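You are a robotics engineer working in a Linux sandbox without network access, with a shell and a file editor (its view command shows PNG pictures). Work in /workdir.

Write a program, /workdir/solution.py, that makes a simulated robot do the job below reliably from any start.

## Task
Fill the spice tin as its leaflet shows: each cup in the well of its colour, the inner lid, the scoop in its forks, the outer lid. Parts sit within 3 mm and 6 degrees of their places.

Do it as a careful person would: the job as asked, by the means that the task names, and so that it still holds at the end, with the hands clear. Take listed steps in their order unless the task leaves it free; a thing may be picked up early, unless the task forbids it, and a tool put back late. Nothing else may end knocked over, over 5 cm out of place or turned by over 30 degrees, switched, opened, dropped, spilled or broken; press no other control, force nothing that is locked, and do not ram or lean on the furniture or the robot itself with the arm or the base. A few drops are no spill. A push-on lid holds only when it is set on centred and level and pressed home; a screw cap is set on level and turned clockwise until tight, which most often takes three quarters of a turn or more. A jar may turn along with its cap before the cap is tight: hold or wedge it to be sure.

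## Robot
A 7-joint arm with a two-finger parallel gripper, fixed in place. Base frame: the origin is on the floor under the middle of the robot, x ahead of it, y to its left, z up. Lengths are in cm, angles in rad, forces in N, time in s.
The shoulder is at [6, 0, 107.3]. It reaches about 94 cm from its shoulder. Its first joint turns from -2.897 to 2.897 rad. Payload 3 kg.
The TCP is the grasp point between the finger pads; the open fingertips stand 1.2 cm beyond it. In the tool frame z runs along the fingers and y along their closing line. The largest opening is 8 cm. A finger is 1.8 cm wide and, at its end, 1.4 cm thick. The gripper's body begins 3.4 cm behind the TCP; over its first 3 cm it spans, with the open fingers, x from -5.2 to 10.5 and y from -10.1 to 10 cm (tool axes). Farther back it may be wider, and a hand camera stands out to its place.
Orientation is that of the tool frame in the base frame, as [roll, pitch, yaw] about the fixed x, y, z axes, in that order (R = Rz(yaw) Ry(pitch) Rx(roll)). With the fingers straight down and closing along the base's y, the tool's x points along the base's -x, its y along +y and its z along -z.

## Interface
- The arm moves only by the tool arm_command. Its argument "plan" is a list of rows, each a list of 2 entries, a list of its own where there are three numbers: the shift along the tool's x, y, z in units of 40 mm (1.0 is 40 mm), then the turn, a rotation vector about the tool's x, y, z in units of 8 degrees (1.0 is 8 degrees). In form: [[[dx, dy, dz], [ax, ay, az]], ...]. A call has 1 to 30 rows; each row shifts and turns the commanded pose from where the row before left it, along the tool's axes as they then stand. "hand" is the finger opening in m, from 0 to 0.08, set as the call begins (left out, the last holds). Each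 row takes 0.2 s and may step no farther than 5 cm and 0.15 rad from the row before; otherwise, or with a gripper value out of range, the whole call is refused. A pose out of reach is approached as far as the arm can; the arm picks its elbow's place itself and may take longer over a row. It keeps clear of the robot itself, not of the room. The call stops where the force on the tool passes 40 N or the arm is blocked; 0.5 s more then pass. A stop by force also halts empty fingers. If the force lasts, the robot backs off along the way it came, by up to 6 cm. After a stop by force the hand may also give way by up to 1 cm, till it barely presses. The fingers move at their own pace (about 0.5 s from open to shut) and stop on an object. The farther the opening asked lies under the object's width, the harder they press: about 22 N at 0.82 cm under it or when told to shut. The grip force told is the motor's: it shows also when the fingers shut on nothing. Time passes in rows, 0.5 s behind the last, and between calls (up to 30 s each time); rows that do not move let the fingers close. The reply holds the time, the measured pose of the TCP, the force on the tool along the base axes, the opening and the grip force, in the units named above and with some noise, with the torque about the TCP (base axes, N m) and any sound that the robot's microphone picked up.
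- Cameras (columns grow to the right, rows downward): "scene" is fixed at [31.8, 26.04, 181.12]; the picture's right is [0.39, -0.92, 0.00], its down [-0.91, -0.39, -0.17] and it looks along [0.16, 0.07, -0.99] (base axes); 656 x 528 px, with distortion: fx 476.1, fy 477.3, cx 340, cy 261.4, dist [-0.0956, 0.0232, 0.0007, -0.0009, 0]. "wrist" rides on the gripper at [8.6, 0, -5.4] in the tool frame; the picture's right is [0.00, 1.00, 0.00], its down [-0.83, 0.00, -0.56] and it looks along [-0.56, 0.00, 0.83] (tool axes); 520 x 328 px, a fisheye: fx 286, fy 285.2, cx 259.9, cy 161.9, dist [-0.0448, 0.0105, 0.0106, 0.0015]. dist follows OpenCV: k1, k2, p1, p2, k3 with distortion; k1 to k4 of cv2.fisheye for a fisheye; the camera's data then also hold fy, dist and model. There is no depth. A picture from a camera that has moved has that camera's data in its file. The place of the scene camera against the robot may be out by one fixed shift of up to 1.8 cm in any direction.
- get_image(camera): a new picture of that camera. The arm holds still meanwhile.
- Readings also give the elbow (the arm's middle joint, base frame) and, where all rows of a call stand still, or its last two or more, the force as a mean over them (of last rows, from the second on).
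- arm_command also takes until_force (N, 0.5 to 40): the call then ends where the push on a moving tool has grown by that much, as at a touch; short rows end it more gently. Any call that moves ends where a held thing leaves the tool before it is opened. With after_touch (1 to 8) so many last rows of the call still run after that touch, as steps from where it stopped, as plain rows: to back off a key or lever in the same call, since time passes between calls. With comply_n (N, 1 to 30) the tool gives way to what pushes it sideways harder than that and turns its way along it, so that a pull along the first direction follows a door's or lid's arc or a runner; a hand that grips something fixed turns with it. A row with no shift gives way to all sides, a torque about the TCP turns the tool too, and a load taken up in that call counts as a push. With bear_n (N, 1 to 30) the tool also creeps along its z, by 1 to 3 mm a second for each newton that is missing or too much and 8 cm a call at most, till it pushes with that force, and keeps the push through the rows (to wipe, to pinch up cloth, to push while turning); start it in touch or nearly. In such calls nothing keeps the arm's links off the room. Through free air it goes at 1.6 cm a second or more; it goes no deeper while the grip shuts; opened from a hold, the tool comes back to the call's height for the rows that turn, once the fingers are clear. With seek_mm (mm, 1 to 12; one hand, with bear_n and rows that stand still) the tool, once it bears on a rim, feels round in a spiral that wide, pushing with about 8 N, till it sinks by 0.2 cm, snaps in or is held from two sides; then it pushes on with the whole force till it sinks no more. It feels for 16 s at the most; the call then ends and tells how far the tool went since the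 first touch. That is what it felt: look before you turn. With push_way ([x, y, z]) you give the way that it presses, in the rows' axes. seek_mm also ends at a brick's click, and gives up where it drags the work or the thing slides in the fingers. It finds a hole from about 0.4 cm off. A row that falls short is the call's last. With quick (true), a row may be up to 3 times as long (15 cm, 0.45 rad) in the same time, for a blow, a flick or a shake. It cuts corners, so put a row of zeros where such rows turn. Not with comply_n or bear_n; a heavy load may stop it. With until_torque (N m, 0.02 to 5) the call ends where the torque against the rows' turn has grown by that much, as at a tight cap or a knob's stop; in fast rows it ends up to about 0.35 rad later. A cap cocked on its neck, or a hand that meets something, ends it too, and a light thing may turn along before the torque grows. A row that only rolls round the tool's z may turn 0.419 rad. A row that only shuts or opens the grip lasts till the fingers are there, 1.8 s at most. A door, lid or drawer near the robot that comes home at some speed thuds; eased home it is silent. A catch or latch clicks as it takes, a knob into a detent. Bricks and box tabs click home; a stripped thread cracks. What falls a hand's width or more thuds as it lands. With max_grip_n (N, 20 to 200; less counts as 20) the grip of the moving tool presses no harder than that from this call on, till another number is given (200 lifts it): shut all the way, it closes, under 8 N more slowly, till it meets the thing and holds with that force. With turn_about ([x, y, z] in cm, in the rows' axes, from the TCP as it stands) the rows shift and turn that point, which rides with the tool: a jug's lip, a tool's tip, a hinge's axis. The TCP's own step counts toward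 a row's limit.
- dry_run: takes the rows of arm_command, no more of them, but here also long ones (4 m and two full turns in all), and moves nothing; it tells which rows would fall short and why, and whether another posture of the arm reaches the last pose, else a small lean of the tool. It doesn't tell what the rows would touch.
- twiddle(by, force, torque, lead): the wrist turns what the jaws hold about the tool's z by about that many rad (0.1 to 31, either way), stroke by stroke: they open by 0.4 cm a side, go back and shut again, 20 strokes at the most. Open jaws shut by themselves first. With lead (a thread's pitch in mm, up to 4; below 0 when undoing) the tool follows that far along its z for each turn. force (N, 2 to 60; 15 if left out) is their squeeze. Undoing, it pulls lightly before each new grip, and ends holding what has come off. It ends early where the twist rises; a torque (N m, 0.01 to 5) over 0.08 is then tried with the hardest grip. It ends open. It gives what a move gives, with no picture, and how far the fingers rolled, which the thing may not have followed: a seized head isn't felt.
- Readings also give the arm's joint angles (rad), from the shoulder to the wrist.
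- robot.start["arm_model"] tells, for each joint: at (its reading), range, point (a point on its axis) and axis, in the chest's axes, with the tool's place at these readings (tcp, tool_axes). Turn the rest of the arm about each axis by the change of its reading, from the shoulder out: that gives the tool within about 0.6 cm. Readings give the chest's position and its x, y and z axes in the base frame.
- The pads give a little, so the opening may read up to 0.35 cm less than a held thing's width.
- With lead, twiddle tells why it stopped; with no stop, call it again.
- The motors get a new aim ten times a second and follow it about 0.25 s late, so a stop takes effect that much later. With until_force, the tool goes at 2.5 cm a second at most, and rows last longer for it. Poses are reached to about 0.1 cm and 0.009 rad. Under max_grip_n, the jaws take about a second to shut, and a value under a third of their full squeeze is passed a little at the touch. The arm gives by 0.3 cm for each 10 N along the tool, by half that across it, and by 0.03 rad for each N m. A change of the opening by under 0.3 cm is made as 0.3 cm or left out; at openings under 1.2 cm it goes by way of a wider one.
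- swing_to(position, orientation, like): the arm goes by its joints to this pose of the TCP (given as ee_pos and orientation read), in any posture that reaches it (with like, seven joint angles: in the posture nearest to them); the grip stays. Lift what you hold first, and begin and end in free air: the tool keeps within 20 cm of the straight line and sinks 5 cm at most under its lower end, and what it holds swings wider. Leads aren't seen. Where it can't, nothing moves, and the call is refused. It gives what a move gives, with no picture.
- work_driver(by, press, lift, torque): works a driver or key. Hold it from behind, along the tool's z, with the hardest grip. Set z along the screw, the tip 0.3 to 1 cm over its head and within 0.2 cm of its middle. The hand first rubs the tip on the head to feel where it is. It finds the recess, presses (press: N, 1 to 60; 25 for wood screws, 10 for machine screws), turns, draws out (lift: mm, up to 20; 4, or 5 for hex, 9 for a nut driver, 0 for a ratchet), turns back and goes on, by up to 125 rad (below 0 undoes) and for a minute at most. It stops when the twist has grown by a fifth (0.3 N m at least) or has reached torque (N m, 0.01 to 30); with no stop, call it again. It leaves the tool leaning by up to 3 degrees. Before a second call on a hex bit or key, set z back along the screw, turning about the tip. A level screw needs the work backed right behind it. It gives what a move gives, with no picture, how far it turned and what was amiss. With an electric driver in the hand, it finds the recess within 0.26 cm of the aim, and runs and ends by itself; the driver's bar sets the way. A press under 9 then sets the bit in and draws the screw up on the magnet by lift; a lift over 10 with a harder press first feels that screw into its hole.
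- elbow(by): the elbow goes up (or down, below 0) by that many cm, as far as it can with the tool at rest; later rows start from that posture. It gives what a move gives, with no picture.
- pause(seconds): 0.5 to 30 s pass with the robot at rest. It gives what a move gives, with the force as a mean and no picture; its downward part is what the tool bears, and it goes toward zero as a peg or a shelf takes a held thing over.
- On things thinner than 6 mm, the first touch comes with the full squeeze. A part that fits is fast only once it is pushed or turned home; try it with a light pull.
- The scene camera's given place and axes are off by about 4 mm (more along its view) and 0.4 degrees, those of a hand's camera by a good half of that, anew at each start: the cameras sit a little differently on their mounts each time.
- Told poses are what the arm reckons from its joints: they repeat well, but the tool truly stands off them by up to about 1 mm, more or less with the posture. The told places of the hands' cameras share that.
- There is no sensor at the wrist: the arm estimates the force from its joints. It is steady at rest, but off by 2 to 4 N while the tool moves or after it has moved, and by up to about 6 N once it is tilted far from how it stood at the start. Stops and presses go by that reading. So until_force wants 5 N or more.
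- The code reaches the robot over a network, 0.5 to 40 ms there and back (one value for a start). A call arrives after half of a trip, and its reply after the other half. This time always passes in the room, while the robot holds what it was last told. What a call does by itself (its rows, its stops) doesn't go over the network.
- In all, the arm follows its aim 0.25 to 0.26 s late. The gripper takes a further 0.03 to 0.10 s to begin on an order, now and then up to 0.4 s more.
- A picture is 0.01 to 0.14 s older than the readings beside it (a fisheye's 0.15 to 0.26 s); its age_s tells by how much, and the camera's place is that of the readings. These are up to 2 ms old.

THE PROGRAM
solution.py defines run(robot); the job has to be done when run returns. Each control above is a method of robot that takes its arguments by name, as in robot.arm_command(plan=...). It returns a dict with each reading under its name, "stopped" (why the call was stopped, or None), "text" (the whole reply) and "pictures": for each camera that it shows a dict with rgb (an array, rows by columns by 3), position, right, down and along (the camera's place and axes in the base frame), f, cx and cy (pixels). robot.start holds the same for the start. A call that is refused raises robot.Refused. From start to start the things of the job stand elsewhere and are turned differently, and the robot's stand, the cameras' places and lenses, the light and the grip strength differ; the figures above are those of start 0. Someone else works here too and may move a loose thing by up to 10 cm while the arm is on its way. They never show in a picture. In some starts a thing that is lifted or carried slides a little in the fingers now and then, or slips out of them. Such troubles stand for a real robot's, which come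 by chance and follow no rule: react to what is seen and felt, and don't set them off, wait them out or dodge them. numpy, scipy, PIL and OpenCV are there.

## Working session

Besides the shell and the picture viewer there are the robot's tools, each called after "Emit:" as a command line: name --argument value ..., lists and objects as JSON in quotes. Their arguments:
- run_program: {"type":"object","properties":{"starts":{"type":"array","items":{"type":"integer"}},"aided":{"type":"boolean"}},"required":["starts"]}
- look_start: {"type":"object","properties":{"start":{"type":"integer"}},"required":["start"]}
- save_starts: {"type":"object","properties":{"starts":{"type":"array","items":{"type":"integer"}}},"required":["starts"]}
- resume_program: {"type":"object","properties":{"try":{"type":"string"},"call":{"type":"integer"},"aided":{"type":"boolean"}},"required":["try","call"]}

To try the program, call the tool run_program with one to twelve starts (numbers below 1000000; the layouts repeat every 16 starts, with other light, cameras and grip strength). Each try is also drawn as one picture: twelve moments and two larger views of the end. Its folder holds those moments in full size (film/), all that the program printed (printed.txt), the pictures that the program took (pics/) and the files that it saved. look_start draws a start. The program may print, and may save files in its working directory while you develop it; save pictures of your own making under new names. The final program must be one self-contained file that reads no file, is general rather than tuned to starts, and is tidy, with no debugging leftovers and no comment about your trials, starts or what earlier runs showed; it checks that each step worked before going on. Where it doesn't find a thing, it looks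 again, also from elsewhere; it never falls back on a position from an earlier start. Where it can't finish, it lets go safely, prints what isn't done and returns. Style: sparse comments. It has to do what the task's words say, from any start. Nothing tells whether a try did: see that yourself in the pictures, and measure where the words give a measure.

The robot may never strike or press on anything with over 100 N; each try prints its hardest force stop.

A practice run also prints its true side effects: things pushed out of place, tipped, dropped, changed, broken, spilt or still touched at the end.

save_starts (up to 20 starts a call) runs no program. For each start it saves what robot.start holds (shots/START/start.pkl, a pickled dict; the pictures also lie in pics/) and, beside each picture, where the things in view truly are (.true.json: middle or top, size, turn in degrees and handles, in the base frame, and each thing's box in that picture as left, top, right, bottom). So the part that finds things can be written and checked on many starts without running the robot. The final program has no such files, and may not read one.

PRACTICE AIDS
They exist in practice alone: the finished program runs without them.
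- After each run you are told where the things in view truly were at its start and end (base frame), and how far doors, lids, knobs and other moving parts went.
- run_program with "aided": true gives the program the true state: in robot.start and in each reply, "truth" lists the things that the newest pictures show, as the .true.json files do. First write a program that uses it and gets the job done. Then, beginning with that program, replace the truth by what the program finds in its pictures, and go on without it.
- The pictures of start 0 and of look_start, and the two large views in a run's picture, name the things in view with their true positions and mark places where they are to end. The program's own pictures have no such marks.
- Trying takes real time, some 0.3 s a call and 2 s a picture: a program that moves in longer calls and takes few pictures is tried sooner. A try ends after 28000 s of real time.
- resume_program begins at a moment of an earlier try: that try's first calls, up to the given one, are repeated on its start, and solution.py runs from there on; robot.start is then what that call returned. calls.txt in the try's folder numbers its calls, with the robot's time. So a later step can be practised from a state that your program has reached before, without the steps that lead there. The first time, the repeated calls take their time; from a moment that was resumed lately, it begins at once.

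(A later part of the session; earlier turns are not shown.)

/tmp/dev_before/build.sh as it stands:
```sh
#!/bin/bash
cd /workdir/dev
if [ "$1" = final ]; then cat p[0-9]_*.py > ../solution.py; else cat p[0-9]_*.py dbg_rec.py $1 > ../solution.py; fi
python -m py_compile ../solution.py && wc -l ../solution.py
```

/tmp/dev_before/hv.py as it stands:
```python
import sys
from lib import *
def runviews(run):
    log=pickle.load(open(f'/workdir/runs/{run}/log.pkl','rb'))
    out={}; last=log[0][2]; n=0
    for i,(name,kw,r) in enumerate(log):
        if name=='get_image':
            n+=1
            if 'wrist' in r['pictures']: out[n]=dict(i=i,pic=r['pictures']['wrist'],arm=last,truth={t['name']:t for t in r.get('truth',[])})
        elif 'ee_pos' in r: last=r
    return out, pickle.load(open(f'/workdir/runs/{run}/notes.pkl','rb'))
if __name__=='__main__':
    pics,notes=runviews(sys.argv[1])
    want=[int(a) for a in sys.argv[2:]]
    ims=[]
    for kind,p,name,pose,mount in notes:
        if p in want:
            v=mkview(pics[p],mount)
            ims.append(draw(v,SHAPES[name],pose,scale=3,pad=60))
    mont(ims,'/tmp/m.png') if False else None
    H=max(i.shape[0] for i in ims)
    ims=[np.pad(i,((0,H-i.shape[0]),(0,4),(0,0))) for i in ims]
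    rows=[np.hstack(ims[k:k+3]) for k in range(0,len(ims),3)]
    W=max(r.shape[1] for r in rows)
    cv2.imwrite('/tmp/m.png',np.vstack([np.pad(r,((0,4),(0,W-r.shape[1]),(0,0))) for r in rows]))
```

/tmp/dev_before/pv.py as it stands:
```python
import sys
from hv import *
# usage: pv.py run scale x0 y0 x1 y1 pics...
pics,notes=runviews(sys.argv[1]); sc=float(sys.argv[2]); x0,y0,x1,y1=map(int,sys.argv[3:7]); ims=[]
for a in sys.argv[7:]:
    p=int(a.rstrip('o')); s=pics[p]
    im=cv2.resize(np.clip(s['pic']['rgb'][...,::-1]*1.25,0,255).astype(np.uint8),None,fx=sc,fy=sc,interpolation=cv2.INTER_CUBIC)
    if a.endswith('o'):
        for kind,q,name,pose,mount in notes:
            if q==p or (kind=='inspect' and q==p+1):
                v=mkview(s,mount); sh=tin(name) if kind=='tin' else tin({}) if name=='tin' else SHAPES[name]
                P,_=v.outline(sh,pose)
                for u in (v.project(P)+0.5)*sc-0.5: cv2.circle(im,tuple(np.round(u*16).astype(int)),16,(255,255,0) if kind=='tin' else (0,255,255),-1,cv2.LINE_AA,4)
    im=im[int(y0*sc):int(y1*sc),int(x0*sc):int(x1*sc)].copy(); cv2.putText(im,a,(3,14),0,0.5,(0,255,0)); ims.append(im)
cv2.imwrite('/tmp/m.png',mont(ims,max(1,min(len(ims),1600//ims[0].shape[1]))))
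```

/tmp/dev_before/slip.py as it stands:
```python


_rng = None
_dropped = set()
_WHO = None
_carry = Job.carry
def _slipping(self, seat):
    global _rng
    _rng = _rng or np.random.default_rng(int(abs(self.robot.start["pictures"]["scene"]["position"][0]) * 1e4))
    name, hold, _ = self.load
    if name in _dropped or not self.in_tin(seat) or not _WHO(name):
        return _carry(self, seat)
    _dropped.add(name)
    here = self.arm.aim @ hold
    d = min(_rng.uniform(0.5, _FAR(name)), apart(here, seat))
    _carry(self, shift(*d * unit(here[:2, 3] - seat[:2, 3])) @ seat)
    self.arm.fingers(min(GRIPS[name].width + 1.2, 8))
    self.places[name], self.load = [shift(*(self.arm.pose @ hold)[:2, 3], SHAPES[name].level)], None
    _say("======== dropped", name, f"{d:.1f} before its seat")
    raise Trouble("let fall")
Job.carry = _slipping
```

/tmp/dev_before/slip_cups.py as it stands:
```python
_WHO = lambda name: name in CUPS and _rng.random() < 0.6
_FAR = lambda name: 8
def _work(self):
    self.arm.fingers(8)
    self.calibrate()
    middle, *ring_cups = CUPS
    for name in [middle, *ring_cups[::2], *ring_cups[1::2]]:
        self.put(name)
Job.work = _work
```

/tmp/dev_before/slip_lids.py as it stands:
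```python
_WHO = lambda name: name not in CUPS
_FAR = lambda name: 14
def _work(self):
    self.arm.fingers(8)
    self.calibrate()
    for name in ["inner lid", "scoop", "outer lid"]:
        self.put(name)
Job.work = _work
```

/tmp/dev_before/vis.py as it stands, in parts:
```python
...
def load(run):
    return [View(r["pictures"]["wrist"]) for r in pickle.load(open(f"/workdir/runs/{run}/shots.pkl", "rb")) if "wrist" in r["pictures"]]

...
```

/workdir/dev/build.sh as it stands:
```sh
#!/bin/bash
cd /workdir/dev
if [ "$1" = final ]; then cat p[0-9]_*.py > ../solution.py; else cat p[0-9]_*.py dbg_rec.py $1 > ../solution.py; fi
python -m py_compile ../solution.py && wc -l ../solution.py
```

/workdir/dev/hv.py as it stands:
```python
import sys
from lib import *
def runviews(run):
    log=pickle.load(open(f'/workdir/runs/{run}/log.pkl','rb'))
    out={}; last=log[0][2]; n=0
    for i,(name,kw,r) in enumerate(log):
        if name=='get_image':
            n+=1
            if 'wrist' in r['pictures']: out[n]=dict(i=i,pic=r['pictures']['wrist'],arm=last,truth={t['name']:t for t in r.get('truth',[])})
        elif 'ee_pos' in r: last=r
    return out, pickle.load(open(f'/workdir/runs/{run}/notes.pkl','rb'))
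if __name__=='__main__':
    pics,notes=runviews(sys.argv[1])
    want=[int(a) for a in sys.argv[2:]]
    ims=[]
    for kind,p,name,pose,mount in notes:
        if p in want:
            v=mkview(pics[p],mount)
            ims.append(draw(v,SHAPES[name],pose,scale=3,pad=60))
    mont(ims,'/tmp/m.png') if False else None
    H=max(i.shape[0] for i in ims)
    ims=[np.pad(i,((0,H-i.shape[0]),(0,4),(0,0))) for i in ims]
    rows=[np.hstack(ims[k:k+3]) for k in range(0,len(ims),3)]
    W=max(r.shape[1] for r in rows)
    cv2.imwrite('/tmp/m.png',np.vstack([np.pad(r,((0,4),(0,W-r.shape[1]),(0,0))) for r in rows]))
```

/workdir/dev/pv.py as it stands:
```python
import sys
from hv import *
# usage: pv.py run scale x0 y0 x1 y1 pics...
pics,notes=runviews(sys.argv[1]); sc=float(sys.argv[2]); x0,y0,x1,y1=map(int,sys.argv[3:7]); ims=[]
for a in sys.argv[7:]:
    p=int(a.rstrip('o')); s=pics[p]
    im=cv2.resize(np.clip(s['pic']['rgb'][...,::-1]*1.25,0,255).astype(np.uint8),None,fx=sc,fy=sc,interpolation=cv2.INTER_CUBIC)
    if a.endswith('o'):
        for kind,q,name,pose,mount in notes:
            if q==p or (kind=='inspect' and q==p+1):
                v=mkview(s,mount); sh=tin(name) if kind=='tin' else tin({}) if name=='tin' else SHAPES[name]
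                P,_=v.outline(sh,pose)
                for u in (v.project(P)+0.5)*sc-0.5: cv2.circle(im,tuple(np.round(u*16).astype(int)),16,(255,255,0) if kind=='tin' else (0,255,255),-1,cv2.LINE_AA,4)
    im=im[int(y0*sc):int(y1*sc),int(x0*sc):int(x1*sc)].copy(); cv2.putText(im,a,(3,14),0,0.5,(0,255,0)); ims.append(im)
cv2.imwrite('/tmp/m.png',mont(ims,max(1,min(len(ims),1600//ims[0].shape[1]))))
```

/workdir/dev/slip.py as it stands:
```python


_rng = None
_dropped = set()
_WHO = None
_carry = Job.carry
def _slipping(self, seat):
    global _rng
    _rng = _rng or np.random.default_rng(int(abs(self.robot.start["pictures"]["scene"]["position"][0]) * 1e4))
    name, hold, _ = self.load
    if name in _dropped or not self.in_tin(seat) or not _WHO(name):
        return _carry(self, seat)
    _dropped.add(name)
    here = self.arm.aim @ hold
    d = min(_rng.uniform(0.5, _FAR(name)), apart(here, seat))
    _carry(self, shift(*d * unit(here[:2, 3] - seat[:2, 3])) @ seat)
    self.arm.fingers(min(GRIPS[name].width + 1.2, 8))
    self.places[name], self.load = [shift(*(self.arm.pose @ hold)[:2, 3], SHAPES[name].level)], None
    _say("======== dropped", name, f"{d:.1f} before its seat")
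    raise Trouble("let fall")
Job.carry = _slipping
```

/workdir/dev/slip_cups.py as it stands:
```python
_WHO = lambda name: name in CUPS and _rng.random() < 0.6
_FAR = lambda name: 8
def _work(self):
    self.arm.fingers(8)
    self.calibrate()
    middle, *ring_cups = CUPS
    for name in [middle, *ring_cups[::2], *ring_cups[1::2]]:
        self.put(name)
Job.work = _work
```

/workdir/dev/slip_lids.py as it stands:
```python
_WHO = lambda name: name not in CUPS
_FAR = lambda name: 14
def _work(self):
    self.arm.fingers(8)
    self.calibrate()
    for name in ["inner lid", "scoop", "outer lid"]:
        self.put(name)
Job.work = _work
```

View /workdir/runs/032_start58/film.png

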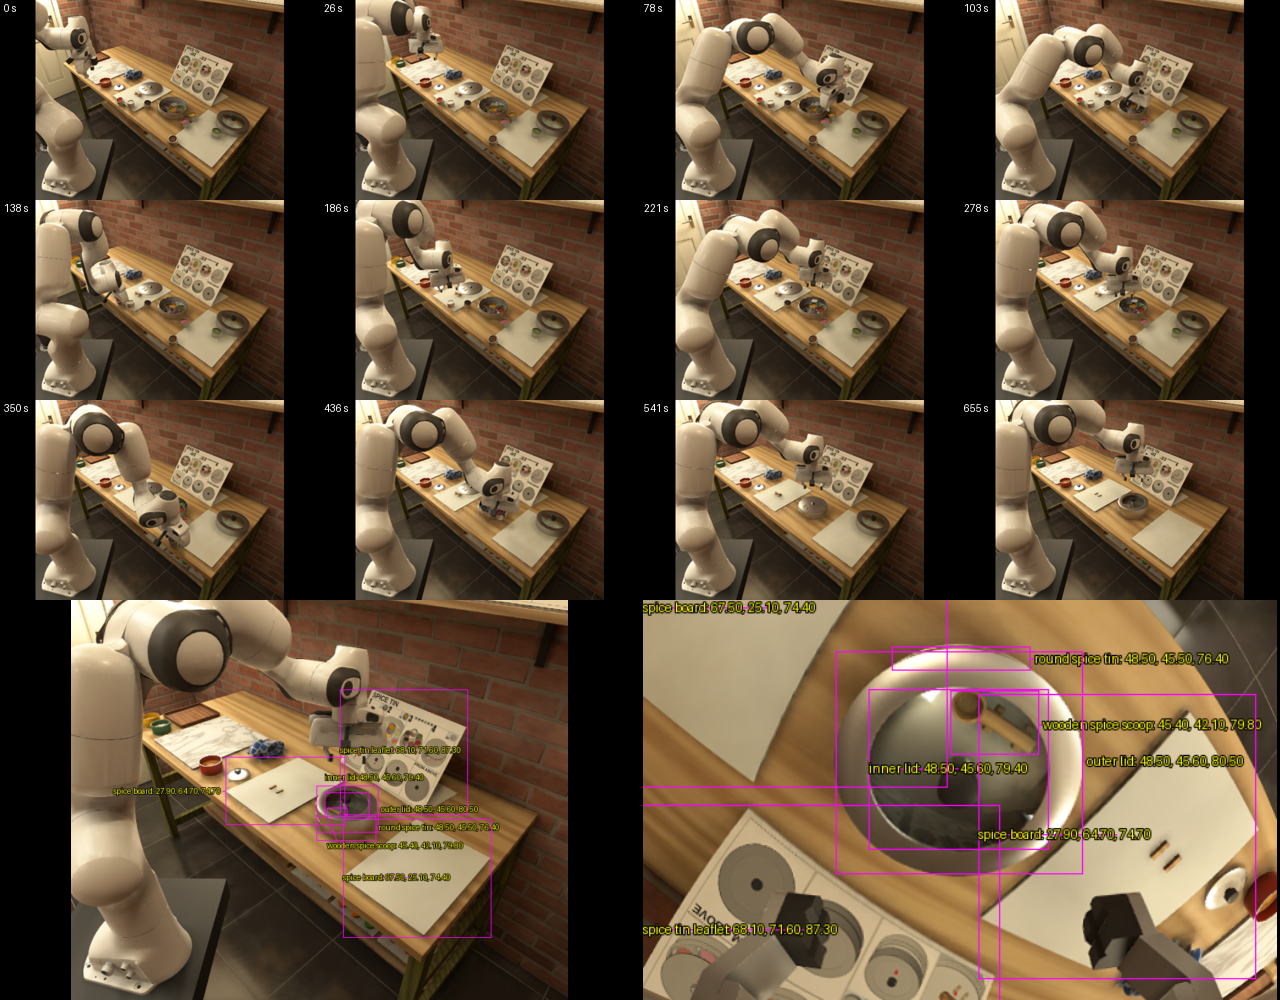

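```bash
cd /workdir/dev && ./build.sh "slip.py slip_lids.py"
```

```text
1383 ../solution.py
```

Emit:
run_program --starts '[32,33,34,35,37]' --aided true

```text
start 32: the program ran to its end; ended at 354 s after 178 calls; force stops 0; side effects: none; picture: runs/033_start32/film.png
truly, at the start (base frame, cm): round spice tin middle [53.0, 28.9, 76.4], turned 51.0 degrees; turmeric cup middle [55.9, 7.4, 76.6], turned 87.0 degrees; chilli cup middle [43.2, 41.5, 76.6], turned -26.0 degrees; cardamom cup middle [71.1, -7.4, 76.6], turned -116.0 degrees; salt cup middle [24.8, 52.4, 76.6], turned -107.0 degrees; cumin cup middle [59.6, 0.2, 76.3], turned 156.0 degrees; mustard seed cup middle [27.9, 42.5, 76.6], turned -57.0 degrees; rose petal cup middle [70.9, 7.3, 76.6], turned -45.0 degrees; inner lid middle [42.9, 67.6, 75.9], turned 25.0 degrees; wooden spice scoop middle [34.3, 49.5, 75.9], turned -44.0 degrees; outer lid middle [79.8, 16.2, 77.7], turned -45.0 degrees; spice board middle [36.9, 52.6, 74.7], turned -44.0 degrees
truly, at the end (base frame, cm): round spice tin middle [53.0, 28.9, 76.4], turned 51.0 degrees; turmeric cup middle [55.9, 7.4, 76.6], turned 87.0 degrees; chilli cup middle [43.8, 40.9, 76.6], turned -24.0 degrees; cardamom cup middle [71.1, -7.4, 76.6], turned -116.0 degrees; salt cup middle [24.8, 52.4, 76.6], turned -107.0 degrees; cumin cup middle [59.6, 0.2, 76.3], turned 156.0 degrees; mustard seed cup middle [27.9, 42.5, 76.6], turned -57.0 degrees; rose petal cup middle [70.9, 7.3, 76.6], turned -45.0 degrees; inner lid middle [53.1, 29.0, 79.4], turned 52.0 degrees; wooden spice scoop middle [56.9, 26.3, 80.0], turned 54.0 degrees; outer lid middle [53.1, 29.0, 80.5], turned -14.0 degrees; spice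 board middle [74.6, 11.0, 74.4], turned -45.0 degrees; spice board middle [36.9, 52.6, 74.7], turned -44.0 degrees; spice tin leaflet middle [80.5, 54.4, 87.3], turned -39.0 degrees
Another try at the inner lid: let fall.
Another try at the outer lid: let fall.
cpu 44.6 pics 55 calls 179

start 33: the program ran to its end; ended at 557 s after 274 calls; force stops 0; side effects: none; picture: runs/033_start33/film.png
truly, at the start (base frame, cm): round spice tin middle [59.7, 49.6, 76.4], turned -45.0 degrees; turmeric cup middle [54.4, 24.7, 76.3], turned 99.0 degrees; chilli cup middle [22.6, 50.7, 76.4], turned 37.0 degrees; cardamom cup middle [65.4, 14.2, 76.6], turned 106.0 degrees; salt cup middle [20.5, 59.7, 76.6], turned -33.0 degrees; cumin cup middle [74.8, 45.1, 76.3], turned -20.0 degrees; mustard seed cup middle [38.8, 50.0, 76.6], turned -154.0 degrees; rose petal cup middle [70.9, 21.4, 76.6], turned -45.0 degrees; inner lid middle [47.3, 65.7, 76.0], turned 138.0 degrees; wooden spice scoop middle [33.8, 59.1, 75.9], turned -46.0 degrees; outer lid middle [79.8, 30.3, 77.7], turned -45.0 degrees
truly, at the end (base frame, cm): round spice tin middle [59.7, 49.6, 76.4], turned -45.0 degrees; turmeric cup middle [54.4, 24.7, 76.3], turned 99.0 degrees; chilli cup middle [22.6, 50.7, 76.4], turned 37.0 degrees; cardamom cup middle [65.4, 14.2, 76.6], turned 106.0 degrees; salt cup middle [20.5, 59.7, 76.6], turned -33.0 degrees; cumin cup middle [74.8, 45.1, 76.3], turned -20.0 degrees; mustard seed cup middle [38.8, 50.0, 76.6], turned -154.0 degrees; rose petal cup middle [70.9, 21.4, 76.6], turned -45.0 degrees; inner lid middle [59.7, 49.6, 79.4], turned -45.0 degrees; wooden spice scoop middle [56.4, 46.3, 79.8], turned -45.0 degrees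; outer lid middle [59.8, 49.6, 80.5], turned -18.0 degrees; spice tin leaflet middle [76.8, 74.0, 87.3], turned -41.0 degrees; spice board middle [74.6, 25.1, 74.4], turned -45.0 degrees; spice board middle [36.5, 62.1, 74.7], turned -46.0 degrees
Another try at the inner lid: let fall.
Another try at the inner lid: a move was stopped (stopped in row 5: the held thing left the tool; the commanded pose is now the measured one).
Another try at the scoop: let fall.
Another try at the outer lid: let fall.
cpu 79.3 pics 93 calls 275

start 34: the program ran to its end; ended at 424 s after 204 calls; force stops 0; side effects: none; picture: runs/033_start34/film.png
truly, at the start (base frame, cm): round spice tin middle [47.0, 35.3, 76.4], turned 98.0 degrees; turmeric cup middle [55.9, 18.7, 76.6], turned 128.0 degrees; chilli cup middle [20.9, 63.1, 76.6], turned 156.0 degrees; cardamom cup middle [68.0, 2.5, 76.6], turned -154.0 degrees; salt cup middle [13.9, 53.0, 76.3], turned -32.0 degrees; cumin cup middle [62.2, 12.7, 76.6], turned -45.0 degrees; mustard seed cup middle [33.1, 43.6, 76.4], turned 134.0 degrees; rose petal cup middle [67.4, 17.9, 76.6], turned -45.0 degrees; inner lid middle [35.5, 71.8, 76.0], turned 138.0 degrees; wooden spice scoop middle [28.8, 58.1, 75.9], turned -45.0 degrees; outer lid middle [76.3, 26.8, 77.7], turned -45.0 degrees; tiffin lid middle [12.9, 69.2, 75.4], turned 135.0 degrees; red tiffin tin middle [1.9, 72.9, 76.3], turned -45.0 degrees; spice board middle [31.5, 61.2, 74.7], turned -45.0 degrees; blue napkin middle [22.1, 85.0, 76.6], its own corners [[20.9, 86.1, 74.0], [29.6, 89.9, 74.5], [21.4, 92.1, 74.1], [14.3, 84.4, 74.7]], 14% lying open
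truly, at the end (base frame, cm): round spice tin middle [47.0, 35.3, 76.4], turned 98.0 degrees; turmeric cup middle [55.9, 18.7, 76.6], turned 128.0 degrees; chilli cup middle [20.9, 63.1, 76.6], turned 156.0 degrees; cardamom cup middle [68.0, 2.5, 76.6], turned -154.0 degrees; salt cup middle [13.9, 53.0, 76.3], turned -32.0 degrees; cumin cup middle [62.2, 12.7, 76.6], turned -45.0 degrees; mustard seed cup middle [33.6, 43.0, 76.2], turned 139.0 degrees; rose petal cup middle [67.4, 17.9, 76.6], turned -45.0 degrees; inner lid middle [47.0, 35.3, 79.4], turned 98.0 degrees; wooden spice scoop middle [51.7, 36.0, 79.8], turned 98.0 degrees; outer lid middle [47.1, 35.3, 80.5], turned -15.0 degrees; spice board middle [71.1, 21.6, 74.4], turned -45.0 degrees; spice board middle [31.5, 61.2, 74.7], turned -45.0 degrees; spice tin leaflet middle [77.9, 61.4, 87.3], turned -32.0 degrees
Another try at the inner lid: let fall.
Another try at the outer lid: let fall.
cpu 66.4 pics 68 calls 205

start 35: the program ran to its end; ended at 428 s after 204 calls; force stops 0; side effects: none; picture: runs/033_start35/film.png
truly, at the start (base frame, cm): round spice tin middle [43.6, 48.7, 76.4], turned -134.0 degrees; turmeric cup middle [54.3, 31.4, 76.6], turned -127.0 degrees; chilli cup middle [15.0, 55.8, 76.6], turned -66.0 degrees; cardamom cup middle [55.9, 39.9, 76.3], turned 12.0 degrees; salt cup middle [19.3, 48.1, 76.6], turned -147.0 degrees; cumin cup middle [56.9, 12.0, 76.6], turned -83.0 degrees; mustard seed cup middle [27.3, 54.6, 76.6], turned -168.0 degrees; rose petal cup middle [47.8, 27.6, 76.6], turned 172.0 degrees; inner lid middle [30.3, 80.3, 76.0], turned 137.0 degrees; wooden spice scoop middle [22.0, 63.2, 75.9], turned -43.0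 degrees; outer lid middle [72.9, 34.2, 77.7], turned -127.0 degrees
truly, at the end (base frame, cm): round spice tin middle [43.6, 48.7, 76.4], turned -134.0 degrees; turmeric cup middle [54.3, 31.4, 76.6], turned -127.0 degrees; chilli cup middle [15.0, 55.8, 76.6], turned -66.0 degrees; cardamom cup middle [55.9, 39.9, 76.3], turned 12.0 degrees; salt cup middle [19.3, 48.1, 76.6], turned -147.0 degrees; cumin cup middle [56.9, 12.0, 76.6], turned -83.0 degrees; mustard seed cup middle [27.3, 54.6, 76.6], turned -168.0 degrees; rose petal cup middle [47.8, 27.6, 76.6], turned 172.0 degrees; inner lid middle [43.6, 48.7, 79.4], turned -134.0 degrees; wooden spice scoop middle [35.2, 56.3, 74.5], turned -152.0 degrees; outer lid middle [72.9, 34.2, 77.7], turned -127.0 degrees; spice board middle [24.6, 66.3, 74.7], turned -43.0 degrees; spice tin leaflet middle [66.5, 73.8, 87.3], turned -43.0 degrees; tiffin lid middle [5.8, 76.2, 75.4], turned 135.0 degrees; blue napkin middle [15.1, 92.1, 76.6], its own corners [[13.8, 93.2, 74.0], [22.6, 97.0, 74.5], [14.3, 99.2, 74.1], [7.2, 91.5, 74.7]], 14% lying open; spice board middle [64.0, 28.6, 74.4], turned -45.0 degrees
Another try at the inner lid: let fall.
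Another try at the scoop: let fall.
Another try at the scoop: there is no way to grip the scoop.
Another try at the scoop: there is no way to grip the scoop.
Another try at the scoop: there is no way to grip the scoop.
Another try at the scoop: there is no way to grip the scoop.
Another try at the scoop: there is no way to grip the scoop.
Another try at the scoop: there is no way to grip the scoop.
Another try at the scoop: there is no way to grip the scoop.
Another try at the scoop: there is no way to grip the scoop.
Stopped: the scoop could not be put in its place. Not done: turmeric cup, chilli cup, cardamom cup, salt cup, cumin cup, mustard seed cup, rose petal cup, scoop, outer lid.
cpu 75.2 pics 70 calls 205

start 37: the program ran to its end; ended at 372 s after 186 calls; force stops 0; side effects: none; picture: runs/033_start37/film.png
truly, at the start (base frame, cm): round spice tin middle [52.4, 43.7, 76.4], turned 37.0 degrees; turmeric cup middle [57.0, 19.8, 76.6], turned -45.0 degrees; chilli cup middle [11.8, 52.4, 76.6], turned 97.0 degrees; cardamom cup middle [72.4, 8.2, 76.6], turned -138.0 degrees; salt cup middle [34.0, 47.4, 76.6], turned 176.0 degrees; cumin cup middle [57.6, 10.7, 76.6], turned 93.0 degrees; mustard seed cup middle [18.8, 43.1, 76.6], turned 51.0 degrees; rose petal cup middle [47.9, 14.3, 76.3], turned 4.0 degrees; inner lid middle [32.4, 70.4, 76.0], turned -137.0 degrees; wooden spice scoop middle [25.3, 54.6, 75.9], turned -45.0 degrees; outer lid middle [73.5, 25.4, 77.7], turned -45.0 degrees; spice board middle [27.9, 57.6, 74.7], turned -45.0 degrees; tiffin lid middle [9.3, 65.6, 75.4], turned 135.0 degrees; red tiffin tin middle [-1.6, 69.4, 76.3], turned -45.0 degrees
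truly, at the end (base frame, cm): round spice tin middle [52.5, 43.8, 76.4], turned 37.0 degrees; turmeric cup middle [57.0, 19.8, 76.6], turned -45.0 degrees; chilli cup middle [11.8, 52.4, 76.6], turned 97.0 degrees; cardamom cup middle [72.4, 8.2, 76.6], turned -138.0 degrees; salt cup middle [34.0, 47.4, 76.6], turned 176.0 degrees; cumin cup middle [57.6, 10.7, 76.6], turned 93.0 degrees; mustard seed cup middle [18.8, 43.1, 76.6], turned 51.0 degrees; rose petal cup middle [47.9, 14.3, 76.3], turned 4.0 degrees; inner lid middle [52.5, 43.7, 79.4], turned 37.0 degrees; wooden spice scoop middle [55.4, 40.1, 79.8], turned 39.0 degrees; outer lid middle [52.5, 43.8, 80.5], turned 9.0 degrees; spice tin leaflet middle [69.6, 65.6, 87.3], turned -48.0 degrees; spice board middle [68.3, 20.2, 74.4], turned -45.0 degrees; spice board middle [27.9, 57.6, 74.7], turned -45.0 degrees
Another try at the inner lid: let fall.
Another try at the outer lid: let fall.
cpu 47.9 pics 58 calls 187
```

```bash
cd /workdir/dev && python check.py 033 | cut -c1-16,55-; sed -n '/inspect scoop/,$p' ../runs/033_start32/debug.txt | cut -c1-230; echo; sed -n '/dropped scoop/,$p' ../runs/033_start35/debug.txt | cut -c1-200 | head -30
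```

```text
033_start32     nner [ 0.14 -0.01  0.  ] t0 y1.0 | woode [0.43 0.03 0.2 ] t14 y3.0 | outer [ 0.14 -0.01  0.  ] t0 maxF 5
033_start33     nner [0. 0. 0.] t0 y0.0 | woode [-0.    0.03  0.  ] t0 y0.0 | outer [0.07 0.07 0.  ] t0 maxF 3
033_start34     nner [ 0. -0.  0.] t0 y0.0 | woode [ 0.04 -0.05  0.  ] t0 y0.0 | outer [-0.01 -0.1   0.  ] t0 maxF 4
033_start35     nner [-0.  0.  0.] t0 y0.0 | woode [ 0.37 -6.62 -5.3 ] t0 y-18.0 | outer [-9.92 31.15 -2.8 ] t0 maxF 4
033_start37     nner [-0.06 -0.08  0.  ] t0 y0.0 | woode [ 0.09 -0.    0.  ] t0 y2.0 | outer [0. 0. 0.] t0 maxF 3
[79 p27] inspect scoop true [34.3, 49.5, 75.9] err [ 0.03 -0.01  0.11] tilt 0.8/0 dyaw -0.5 score 0.74
[79 p27]   grasp scoop [-3.49  0.    1.  ] lean 1 twist -106 stretch 49.3
[88 p29]   hand tool in part [-3.55  0.01  0.94] rot [-0.02 -0.13 -0.  ] score 0.56 gap 1.13 true [34.3, 49.5, 76.0] err [ 0.07 -0.08  0.01] tilt 0.6/0 dyaw -0.2
[91 p30]   hand tool in part [-3.54  0.    1.03] rot [-0.05  0.24  0.08] score 0.58 gap 1.13 true [60.1, 29.9, 82.5] err [0.04 0.16 0.01] tilt 0.4/1 dyaw -0.0
[91 p30]   tin true [53.1, 28.9, 76.4] err [ 0.   -0.01 -0.03] tilt 0.1/0 dyaw 0.2 score 0.62
[93 p31]   hand tool in part [-3.54 -0.03  1.04] rot [-0.12  0.41  0.03] score 0.56 gap 1.13 true [56.7, 25.7, 81.8] err [-0.01  0.14  0.01] tilt 0.1/1 dyaw -0.2
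[96 p31]   lower height -0.07 twist 24 stretch 47.4 off [0.01 0.01] F [0.8, -0.6, 0.7]
[104 p33] inspect scoop true [56.7, 25.7, 79.8] err [0.05 0.06 0.05] tilt 1.9/0 dyaw -0.2 score 0.75
[104 p33]   tin true [53.1, 28.9, 76.4] err [ 0.02 -0.01 -0.04] tilt 0.1/0 dyaw 0.1 score 0.53
[104 p33]   in place True [-0.07 -0.05  0.01] [-1.19 -1.43 -0.13]
[108 p35] inspect outer lid true [79.8, 16.2, 77.7] err [-0.01  0.01  0.1 ] tilt 0.1/0 score 0.76
[108 p35]   grasp outer lid [ 0.  -0.   5.3] lean 0 twist 3 stretch 67.1
[117 p37]   hand tool in part [-0.01 -0.02  5.26] rot [-0.08  0.04 -0.  ] score 0.61 gap 2.76 true [79.8, 16.2, 77.7] err [-0.03  0.02  0.09] tilt 0.1/0
[120 p37] ======== dropped outer lid 0.6 before its seat
[135 p43] inspect outer lid NONE score 0.61
[148 p49] fallen outer lid true [55.8, 29.1, 80.8] err [-0.09 -0.05  0.05] tilt 21.8/22 score 0.55
[148 p49]   in place False [ 1.03 -1.12  0.5 ] [  8.69  20.77 -50.31]
[148 p49]   grasp outer lid [-0.   0.   5.3] lean 22 twist 0 stretch 57.1
[157 p51]   hand tool in part [ 0.01 -0.01  5.26] rot [-0.03  0.04 -0.  ] score 0.55 gap 2.76 true [55.7, 29.1, 80.8] err [ 0.03 -0.03  0.06] tilt 21.8/22
[160 p52]   hand tool in part [ 0.01 -0.    5.27] rot [-0.03  0.04 -0.  ] score 0.65 gap 2.76 true [53.2, 28.9, 86.0] err [-0.11 -0.06  0.14] tilt 0.1/0
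[160 p52]   tin true [53.0, 28.9, 76.4] err [ 0.07  0.11 -0.02] tilt 0.1/0 dyaw 2.5 score 0.42
[162 p53]   hand tool in part [0.01 0.01 5.28] rot [-0.02  0.14  0.  ] score 0.61 gap 2.76 true [53.1, 29.0, 83.1] err [-0.04  0.01  0.12] tilt 0.6/1
[164 p53]   lower height 0.02 twist 7 stretch 46.7 off [-0.01  0.01] F [0.4, -1.4, -0.8]
[173 p54] swing [ 2.8   0.65 -2.28  2.55  0.54  1.11 -0.44] [ 0.56 -0.42  0.02  2.58  0.01  0.98 -0.  ] None [ 0.03 -0.03  0.01]
[175 p55] inspect outer lid true [53.1, 29.0, 80.5] err [-0.06  0.02  0.16] tilt 0.2/0 score 0.67
[175 p55]   in place True [-0.01  0.02  0.11] [ -0.2    0.08 -53.46]

[106 p36] ======== dropped scoop 4.9 before its seat
[123 p43] inspect scoop true [35.2, 56.3, 74.5] err [-1.65 -3.24  0.03] tilt 1.5/0 dyaw -108.6 score 0.50
[123 p43]   no grasp
[127 p45] inspect chilli cup true [15.0, 55.8, 76.6] err [-0.02 -0.12  0.03] tilt 2.4/0 score 0.52/0.52
[131 p47] inspect cardamom cup true [55.9, 39.9, 76.3] err [-0.12 -0.04  0.06] tilt 17.3/17 score 0.62/0.51
[135 p49] inspect salt cup true [19.3, 48.1, 76.6] err [-0.08  0.01  0.08] tilt 1.2/0 score 0.58/0.54
[139 p51] inspect mustard seed cup true [27.3, 54.6, 76.6] err [-0.07 -0.09  0.06] tilt 1.1/0 score 0.63/0.52
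[139 p51] neighbours True
[149 p56] inspect scoop true [35.2, 56.3, 74.5] err [-0.06 -0.02 -0.  ] tilt 1.0/0 dyaw 0.6 score 0.64
[149 p56]   no grasp
[149 p56] neighbours False
[149 p56]   no grasp
[149 p56]   no grasp
[156 p58] inspect scoop true [35.2, 56.3, 74.5] err [-0.07 -0.01 -0.01] tilt 0.8/0 dyaw 0.9 score 0.61
[156 p58]   no grasp
[156 p58] neighbours False
[156 p58]   no grasp
[156 p58]   no grasp
[163 p60] inspect scoop true [35.2, 56.3, 74.5] err [-0.07 -0.02  0.03] tilt 1.0/0 dyaw 0.8 score 0.64
[163 p60]   no grasp
[163 p60] neighbours False
[163 p60]   no grasp
[163 p60]   no grasp
[170 p62] inspect scoop true [35.2, 56.3, 74.5] err [-0.09  0.02  0.01] tilt 0.5/0 dyaw 1.3 score 0.64
[170 p62]   no grasp
[170 p62] neighbours False
[170 p62]   no grasp
[170 p62]   no grasp
[177 p64] inspect scoop true [35.2, 56.3, 74.5] err [-0.06  0.02 -0.04] tilt 0.8/0 dyaw 0.9 score 0.63
[177 p64]   no grasp
```

```bash
cd /workdir/dev && ./build.sh "slip.py slip_cups.py"
```

```text
1384 ../solution.py
```

Emit:
run_program --starts '[38,39,40,41]' --aided true

```text
start 38: the program ran to its end; ended at 1209 s after 558 calls; force stops 0; side effects: none; picture: runs/034_start38/film.png
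truly, at the start (base frame, cm): round spice tin middle [49.6, 39.2, 76.4], turned 63.0 degrees; turmeric cup middle [60.2, 23.9, 76.6], turned -48.0 degrees; chilli cup middle [29.2, 56.4, 76.6], turned -43.0 degrees; cardamom cup middle [71.9, 14.5, 76.6], turned 71.0 degrees; salt cup middle [26.3, 63.1, 76.6], turned 156.0 degrees; cumin cup middle [65.3, 18.1, 76.6], turned -48.0 degrees; mustard seed cup middle [14.8, 60.2, 75.8], turned 176.0 degrees; rose petal cup middle [70.8, 22.9, 76.6], turned -48.0 degrees; inner lid middle [42.8, 71.1, 76.0], turned -43.0 degrees; wooden spice scoop middle [35.2, 62.5, 75.9], turned -43.0 degrees; outer lid middle [88.6, 32.4, 77.6], turned 133.0 degrees; spice board middle [74.7, 26.4, 74.4], turned -48.0 degrees
truly, at the end (base frame, cm): round spice tin middle [49.4, 39.3, 76.4], turned 64.0 degrees; turmeric cup middle [49.4, 39.4, 76.2], turned 48.0 degrees; chilli cup middle [52.0, 44.5, 76.2], turned -21.0 degrees; cardamom cup middle [46.2, 44.2, 76.2], turned -179.0 degrees; salt cup middle [43.6, 39.0, 76.2], turned 39.0 degrees; cumin cup middle [46.9, 34.1, 76.2], turned 1.0 degrees; mustard seed cup middle [52.7, 34.4, 76.2], turned -81.0 degrees; rose petal cup middle [55.3, 39.7, 76.2], turned -170.0 degrees; inner lid middle [42.8, 71.1, 76.0], turned -43.0 degrees; wooden spice scoop middle [35.2, 62.5, 75.9], turned -43.0 degrees; outer lid middle [88.6, 32.4, 77.6], turned 133.0 degrees; spice board middle [74.7, 26.4, 74.4], turned -48.0 degrees; spice board middle [37.7, 65.6, 74.7], turned -43.0 degrees; spice tin leaflet middle [77.3, 70.8, 87.3], turned -42.0 degrees
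Another try at the turmeric cup: a move was stopped (stopped in row 6: the held thing left the tool; the commanded pose is now the measured one).
Another try at the chilli cup: let fall.
Another try at the salt cup: let fall.
Another try at the mustard seed cup: let fall.
Another try at the cumin cup: let fall.
Another try at the rose petal cup: let fall.
cpu 210.0 pics 183 calls 558

start 39: the program ran to its end; ended at 612 s after 326 calls; force stops 0; side effects: none; picture: runs/034_start39/film.png
truly, at the start (base frame, cm): round spice tin middle [49.9, 47.0, 76.4], turned -45.0 degrees; turmeric cup middle [51.0, 18.2, 76.6], turned -148.0 degrees; chilli cup middle [12.0, 57.5, 76.3], turned 179.0 degrees; cardamom cup middle [63.6, 41.2, 76.2], turned 63.0 degrees; salt cup middle [25.6, 42.3, 76.3], turned -70.0 degrees; cumin cup middle [59.3, 25.0, 76.6], turned 20.0 degrees; mustard seed cup middle [26.6, 52.9, 76.6], turned 35.0 degrees; rose petal cup middle [54.4, 31.7, 76.3], turned 177.0 degrees; inner lid middle [36.6, 70.3, 76.0], turned 50.0 degrees; wooden spice scoop middle [27.3, 61.5, 75.9], turned -49.0 degrees; outer lid middle [76.4, 29.6, 77.7], turned -34.0 degrees; spice board middle [67.5, 25.1, 74.4], turned -45.0 degrees
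truly, at the end (base frame, cm): round spice tin middle [49.9, 47.0, 76.4], turned -45.0 degrees; turmeric cup middle [49.9, 47.0, 76.2], turned 171.0 degrees; chilli cup middle [54.0, 43.0, 76.2], turned -84.0 degrees; cardamom cup middle [55.5, 48.5, 76.2], turned -58.0 degrees; salt cup middle [51.4, 52.7, 76.2], turned -98.0 degrees; cumin cup middle [45.7, 51.1, 76.2], turned 132.0 degrees; mustard seed cup middle [44.2, 45.4, 76.2], turned -22.0 degrees; rose petal cup middle [48.3, 41.4, 76.2], turned 162.0 degrees; inner lid middle [36.6, 70.3, 76.0], turned 50.0 degrees; wooden spice scoop middle [27.3, 61.5, 75.9], turned -49.0 degrees; outer lid middle [76.4, 29.6, 77.7], turned -34.0 degrees; spice board middle [67.5, 25.1, 74.4], turned -45.0 degrees; spice board middle [30.2, 64.3, 74.7], turned -49.0 degrees; spice tin leaflet middle [72.5, 67.1, 87.3], turned -44.0 degrees
Another try at the turmeric cup: let fall.
Another try at the turmeric cup: the way down to the turmeric cup is blocked.
Another try at the turmeric cup: the way down to the turmeric cup is blocked.
Another try at the turmeric cup: the way down to the turmeric cup is blocked.
Another try at the turmeric cup: the way down to the turmeric cup is blocked.
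Another try at the turmeric cup: the way down to the turmeric cup is blocked.
Another try at the mustard seed cup: let fall.
Another try at the rose petal cup: let fall.
cpu 66.5 pics 87 calls 327

start 40: the program ran to its end; ended at 1278 s after 562 calls; force stops 0; side effects: none; picture: runs/034_start40/film.png
truly, at the start (base frame, cm): round spice tin middle [47.5, 29.8, 76.4], turned 103.0 degrees; turmeric cup middle [53.7, 9.5, 76.6], turned 78.0 degrees; chilli cup middle [18.1, 53.9, 76.6], turned -40.0 degrees; cardamom cup middle [68.4, -5.1, 76.6], turned -139.0 degrees; salt cup middle [11.6, 48.7, 76.4], turned -72.0 degrees; cumin cup middle [62.2, 5.7, 76.6], turned -45.0 degrees; mustard seed cup middle [27.0, 38.5, 76.6], turned -134.0 degrees; rose petal cup middle [67.4, 10.8, 76.6], turned -45.0 degrees; inner lid middle [37.1, 61.3, 76.0], turned -59.0 degrees; wooden spice scoop middle [28.9, 50.2, 75.9], turned -47.0 degrees; outer lid middle [80.4, 18.5, 77.7], turned -50.0 degrees; spice board middle [31.7, 53.1, 74.7], turned -47.0 degrees; tiffin lid middle [12.9, 62.1, 75.4], turned 135.0 degrees
truly, at the end (base frame, cm): round spice tin middle [47.6, 29.8, 76.4], turned 103.0 degrees; turmeric cup middle [47.6, 29.8, 76.2], turned 42.0 degrees; chilli cup middle [46.3, 35.4, 76.2], turned 11.0 degrees; cardamom cup middle [48.8, 24.3, 76.9], turned -107.0 degrees; salt cup middle [43.3, 25.9, 76.2], turned -74.0 degrees; cumin cup middle [62.2, 5.7, 76.6], turned -45.0 degrees; mustard seed cup middle [53.2, 28.1, 76.2], turned 84.0 degrees; rose petal cup middle [67.4, 10.8, 76.6], turned -45.0 degrees; inner lid middle [37.1, 61.3, 76.0], turned -59.0 degrees; wooden spice scoop middle [28.9, 50.2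, 75.9], turned -47.0 degrees; outer lid middle [80.4, 18.5, 77.7], turned -50.0 degrees; spice board middle [71.1, 14.5, 74.4], turned -45.0 degrees; spice board middle [31.7, 53.1, 74.7], turned -47.0 degrees
Another try at the turmeric cup: let fall.
Another try at the chilli cup: let fall.
Another try at the chilli cup: the chilli cup has moved.
Another try at the mustard seed cup: let fall.
Another try at the cardamom cup: let fall.
Stopped: the cardamom cup was not found. Not done: cardamom cup, cumin cup, rose petal cup, inner lid, scoop, outer lid.
cpu 258.0 pics 208 calls 563

start 41: the program ran to its end; ended at 541 s after 227 calls; force stops 0; side effects: none; picture: runs/034_start41/film.png
truly, at the start (base frame, cm): round spice tin middle [52.0, 31.4, 76.4], turned -136.0 degrees; turmeric cup middle [65.8, 20.9, 76.6], turned 163.0 degrees; chilli cup middle [24.1, 44.7, 76.3], turned 21.0 degrees; cardamom cup middle [77.1, 5.4, 76.6], turned 148.0 degrees; salt cup middle [24.7, 57.0, 76.6], turned 35.0 degrees; cumin cup middle [72.9, 35.8, 76.3], turned -47.0 degrees; mustard seed cup middle [30.2, 37.2, 76.2], turned 3.0 degrees; rose petal cup middle [68.2, 12.2, 76.6], turned -126.0 degrees; inner lid middle [42.7, 62.4, 76.0], turned -48.0 degrees; wooden spice scoop middle [34.3, 54.5, 75.9], turned -48.0 degrees; outer lid middle [88.0, 23.4, 77.6], turned 123.0 degrees; spice board middle [37.1, 57.4, 74.7], turned -48.0 degrees
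truly, at the end (base frame, cm): round spice tin middle [52.1, 31.4, 76.4], turned -136.0 degrees; turmeric cup middle [52.1, 31.4, 76.2], turned -136.0 degrees; chilli cup middle [46.8, 33.6, 77.1], turned -52.0 degrees; cardamom cup middle [77.1, 5.4, 76.6], turned 148.0 degrees; salt cup middle [24.7, 57.0, 76.6], turned 35.0 degrees; cumin cup middle [72.9, 35.8, 76.3], turned -47.0 degrees; mustard seed cup middle [30.2, 37.2, 76.2], turned 3.0 degrees; rose petal cup middle [68.2, 12.2, 76.6], turned -126.0 degrees; inner lid middle [42.7, 62.4, 76.0], turned -48.0 degrees; wooden spice scoop middle [34.3, 54.5, 75.9], turned -48.0 degrees; outer lid middle [88.0, 23.4, 77.6], turned 123.0 degrees; spice board middle [74.6, 18.0, 74.4], turned -45.0 degrees; spice tin leaflet middle [75.4, 64.8, 87.3], turned -44.0 degrees; spice board middle [37.1, 57.4, 74.7], turned -48.0 degrees
Another try at the turmeric cup: let fall.
Another try at the chilli cup: let fall.
Stopped: the chilli cup was not found. Not done: chilli cup, cardamom cup, salt cup, cumin cup, mustard seed cup, rose petal cup, inner lid, scoop, outer lid.
cpu 131.0 pics 91 calls 228
```

```bash
cd /workdir/dev && for s in 38 39 40 41; do echo "== $s"; grep -E "=====|NONE|fallen|TROUBLE|no grasp|in place False" ../runs/034_start$s/debug.txt | cut -c1-170; done; sed -n '/dropped turmeric/,/in place True/p' ../runs/034_start39/debug.txt | cut -c1-190
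```

```text
== 38
[84 p26] ======== dropped chilli cup 0.9 before its seat
[91 p28]   in place False [-0.06 -0.51  0.4 ] [ 12.19   7.01 -62.9 ]
[131 p38] ======== dropped salt cup 3.9 before its seat
[179 p50] ======== dropped mustard seed cup 5.5 before its seat
[200 p59] inspect mustard seed cup NONE score 0.35/0.34
[227 p71] fallen mustard seed cup NONE score 0.41/0.41
[261 p87] inspect mustard seed cup NONE score 0.34/0.39
[280 p96] inspect mustard seed cup NONE score 0.32/0.34
[282 p96] TROUBLE in inspect a move fell short
[307 p105] inspect mustard seed cup NONE score 0.35/0.35
[320 p111] fallen mustard seed cup true [47.0, 34.2, 76.8] err [-0.06  0.16  0.05] tilt 87.8/87 score 0.52/0.47
[320 p111]   no grasp
[320 p111]   no grasp
[320 p111]   no grasp
[320 p111]   no grasp
[320 p111]   no grasp
[344 p117] inspect mustard seed cup NONE score 0.31/0.34
[359 p123] fallen mustard seed cup true [60.0, 24.1, 77.1] err [0.01 0.16 0.03] tilt 90.0/90 score 0.59/0.45
[359 p123]   no grasp
[389 p138] inspect mustard seed cup NONE score 0.36/0.37
[402 p144] fallen mustard seed cup true [60.0, 24.1, 77.1] err [-0.02  0.15  0.01] tilt 89.9/90 score 0.59/0.46
[402 p144]   no grasp
[500 p169] ======== dropped cumin cup 0.0 before its seat
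[523 p175] ======== dropped rose petal cup 6.7 before its seat
== 39
[38 p14] ======== dropped turmeric cup 7.1 before its seat
[51 p17] TROUBLE in take the way down to the turmeric cup is blocked
[64 p20] TROUBLE in take the way down to the turmeric cup is blocked
[77 p23] TROUBLE in take the way down to the turmeric cup is blocked
[90 p26] TROUBLE in take the way down to the turmeric cup is blocked
[103 p29] TROUBLE in take the way down to the turmeric cup is blocked
[207 p57] ======== dropped mustard seed cup 0.6 before its seat
[292 p79] ======== dropped rose petal cup 7.5 before its seat
== 40
[38 p14] ======== dropped turmeric cup 7.7 before its seat
[96 p31] ======== dropped chilli cup 5.7 before its seat
[105 p34] inspect chilli cup NONE score 0.56/0.65
[117 p40] fallen chilli cup true [37.5, 47.6, 76.6] err [ 0.   -0.02  0.04] tilt 179.4/180 score 0.59/0.42
[117 p40]   no grasp
[135 p49] inspect chilli cup NONE score 0.62/0.74
[150 p55] fallen chilli cup true [37.5, 47.6, 76.6] err [-0.01 -0.02  0.04] tilt 179.2/180 score 0.61/0.44
[150 p55]   no grasp
[174 p61] inspect chilli cup NONE score 0.65/0.64
[203 p73] fallen chilli cup NONE score 0.37/0.30
[223 p83] inspect chilli cup NONE score 0.37/0.30
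[229 p86] inspect chilli cup NONE score 0.37/0.30
[249 p95] fallen chilli cup true [40.5, 47.4, 77.1] err [ -9.63 -11.1    0.88] tilt 91.6/91 score 0.45/0.35
[249 p95]   no grasp
[253 p96] TROUBLE in take the chilli cup has moved
[262 p99] inspect chilli cup NONE score 0.45/0.35
[275 p105] fallen chilli cup true [40.5, 47.4, 77.1] err [-0.02  0.   -0.04] tilt 90.7/91 score 0.54/0.38
[275 p105]   no grasp
[369 p128] ======== dropped mustard seed cup 5.3 before its seat
[417 p140] ======== dropped cardamom cup 6.7 before its seat
[438 p149] inspect cardamom cup NONE score 0.51/0.51
[444 p152] fallen cardamom cup NONE score 0.51/0.51
[476 p168] inspect cardamom cup NONE score 0.51/0.51
[494 p177] inspect cardamom cup NONE score 0.51/0.51
[500 p180] fallen cardamom cup NONE score 0.51/0.51
[522 p190] inspect cardamom cup NONE score 0.51/0.51
[528 p193] inspect cardamom cup NONE score 0.51/0.51
[546 p202] inspect cardamom cup NONE score 0.51/0.51
[559 p208] fallen cardamom cup NONE score 0.51/0.51
== 41
[38 p14] ======== dropped turmeric cup 0.8 before its seat
[45 p16]   in place False [ 0.28 -0.49  0.46] [ 13.51 -12.63 134.71]
[87 p26] ======== dropped chilli cup 4.9 before its seat
[96 p29] inspect chilli cup NONE score 0.62/0.64
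[102 p32] fallen chilli cup NONE score 0.62/0.64
[128 p45] inspect chilli cup NONE score 0.62/0.64
[140 p51] inspect chilli cup NONE score 0.62/0.64
[161 p60] fallen chilli cup NONE score 0.33/0.30
[181 p70] inspect chilli cup NONE score 0.33/0.30
[193 p76] inspect chilli cup NONE score 0.33/0.30
[205 p82] inspect chilli cup NONE score 0.33/0.30
[224 p91] fallen chilli cup NONE score 0.32/0.31
[38 p14] ======== dropped turmeric cup 7.1 before its seat
[45 p16] inspect turmeric cup true [48.4, 41.4, 76.2] err [-0.13 -0.08  0.01] tilt 1.0/0 score 0.64/0.58
[45 p16]   grasp turmeric cup [ 0.   0.  -0.8] lean 0 twist -52 stretch 51.2
[51 p17] TROUBLE in take the way down to the turmeric cup is blocked
[58 p19] inspect turmeric cup true [48.4, 41.4, 76.2] err [-0.09 -0.1   0.02] tilt 0.7/0 score 0.59/0.54
[58 p19]   grasp turmeric cup [-0.   0.  -0.8] lean 0 twist -53 stretch 51.2
[64 p20] TROUBLE in take the way down to the turmeric cup is blocked
[71 p22] inspect turmeric cup true [48.4, 41.4, 76.2] err [-0.09 -0.09  0.02] tilt 0.4/0 score 0.63/0.54
[71 p22]   grasp turmeric cup [-0.   0.  -0.8] lean 0 twist -65 stretch 51.2
[77 p23] TROUBLE in take the way down to the turmeric cup is blocked
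[84 p25] inspect turmeric cup true [48.4, 41.4, 76.2] err [-0.12 -0.08  0.04] tilt 0.7/0 score 0.60/0.55
[84 p25]   grasp turmeric cup [-0. -0.  0.] lean 0 twist -61 stretch 51.0
[90 p26] TROUBLE in take the way down to the turmeric cup is blocked
[97 p28] inspect turmeric cup true [48.4, 41.4, 76.2] err [-0.08 -0.1   0.02] tilt 0.4/0 score 0.62/0.55
[97 p28]   grasp turmeric cup [ 0.33  0.   -0.8 ] lean 0 twist -64 stretch 51.4
[103 p29] TROUBLE in take the way down to the turmeric cup is blocked
[110 p31] inspect turmeric cup true [48.4, 41.4, 76.2] err [-0.1  -0.12  0.01] tilt 1.3/0 score 0.61/0.55
[110 p31]   grasp turmeric cup [ 0.33  0.   -0.4 ] lean 0 twist 30 stretch 51.4
[119 p33]   hand tool in part [ 0.33 -0.03 -0.31] rot [ 0.   -0.19 -0.  ] score 0.43 gap 4.48 true [48.3, 41.4, 76.2] err [-0.   -0.07  0.01] tilt 0.2/0
[122 p34]   hand tool in part [ 0.31 -0.04 -0.31] rot [ 0.01 -0.16 -0.  ] score 0.64 gap 4.48 true [49.8, 47.0, 82.1] err [-0.04  0.03  0.02] tilt 0.3/0
[122 p34]   tin true [49.8, 47.0, 76.4] err [0.   0.01 0.04] tilt 0.1/0 dyaw 0.0 score 0.71
[124 p35]   hand tool in part [ 0.37 -0.04 -0.34] rot [ 0.05  0.06 -0.  ] score 0.78 gap 4.48 true [49.8, 47.0, 78.4] err [-0.04 -0.03  0.02] tilt 0.2/0
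[126 p35]   lower height 0.03 twist -2 stretch 56.6 off [0.02 0.05] F [1.3, -2.4, 1.3]
[134 p37] inspect turmeric cup true [49.9, 47.1, 76.2] err [-0.06 -0.06  0.  ] tilt 2.3/0 score 0.57/0.49
[134 p37]   tin true [49.8, 47.0, 76.4] err [ 0.01 -0.    0.03] tilt 0.1/0 dyaw -0.0 score 0.70
[134 p37]   in place True [-0.   -0.02 -0.  ] [ 2.18 -0.86 45.03]
```

```bash
cd /workdir/dev && python - <<'E'
import pickle
for run,name in [('034_start40','cardamom cup'),('034_start41','chilli cup')]:
    log=pickle.load(open(f'/workdir/runs/{run}/lite.pkl','rb'))
    print([t for _,_,r in log for t in r.get('truth',[]) if t['name']==name][-1])
E
ls -la ../runs/034_start4[01]/log.pkl; python pv.py 034_start40 1 0 0 520 328 141 142 143 150 151 152 && cp /tmp/m.png /tmp/m40.png; python pv.py 034_start41 1 0 0 520 328 27 28 29 30 31 32; python -c "
import cv2,numpy as np
cv2.imwrite('/tmp/m.png',np.vstack([cv2.imread('/tmp/m40.png'),cv2.imread('/tmp/m.png')]))"
```

```text
{'name': 'cardamom cup', 'centre': [48.8, 24.3, 76.9], 'size': [4.6, 4.6, 3.6], 'yaw': -107.0, 'tilt': 88, 'foot_top_z': [73.7, 80.2]}
{'name': 'chilli cup', 'centre': [46.8, 33.6, 77.1], 'size': [4.6, 4.6, 3.6], 'yaw': -52.0, 'tilt': 67, 'foot_top_z': [73.4, 80.8]}
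-rw-r--r-- 1 agent agent 109944735 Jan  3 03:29 ../runs/034_start40/log.pkl
-rw-r--r-- 1 agent agent  48885903 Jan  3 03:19 ../runs/034_start41/log.pkl
```

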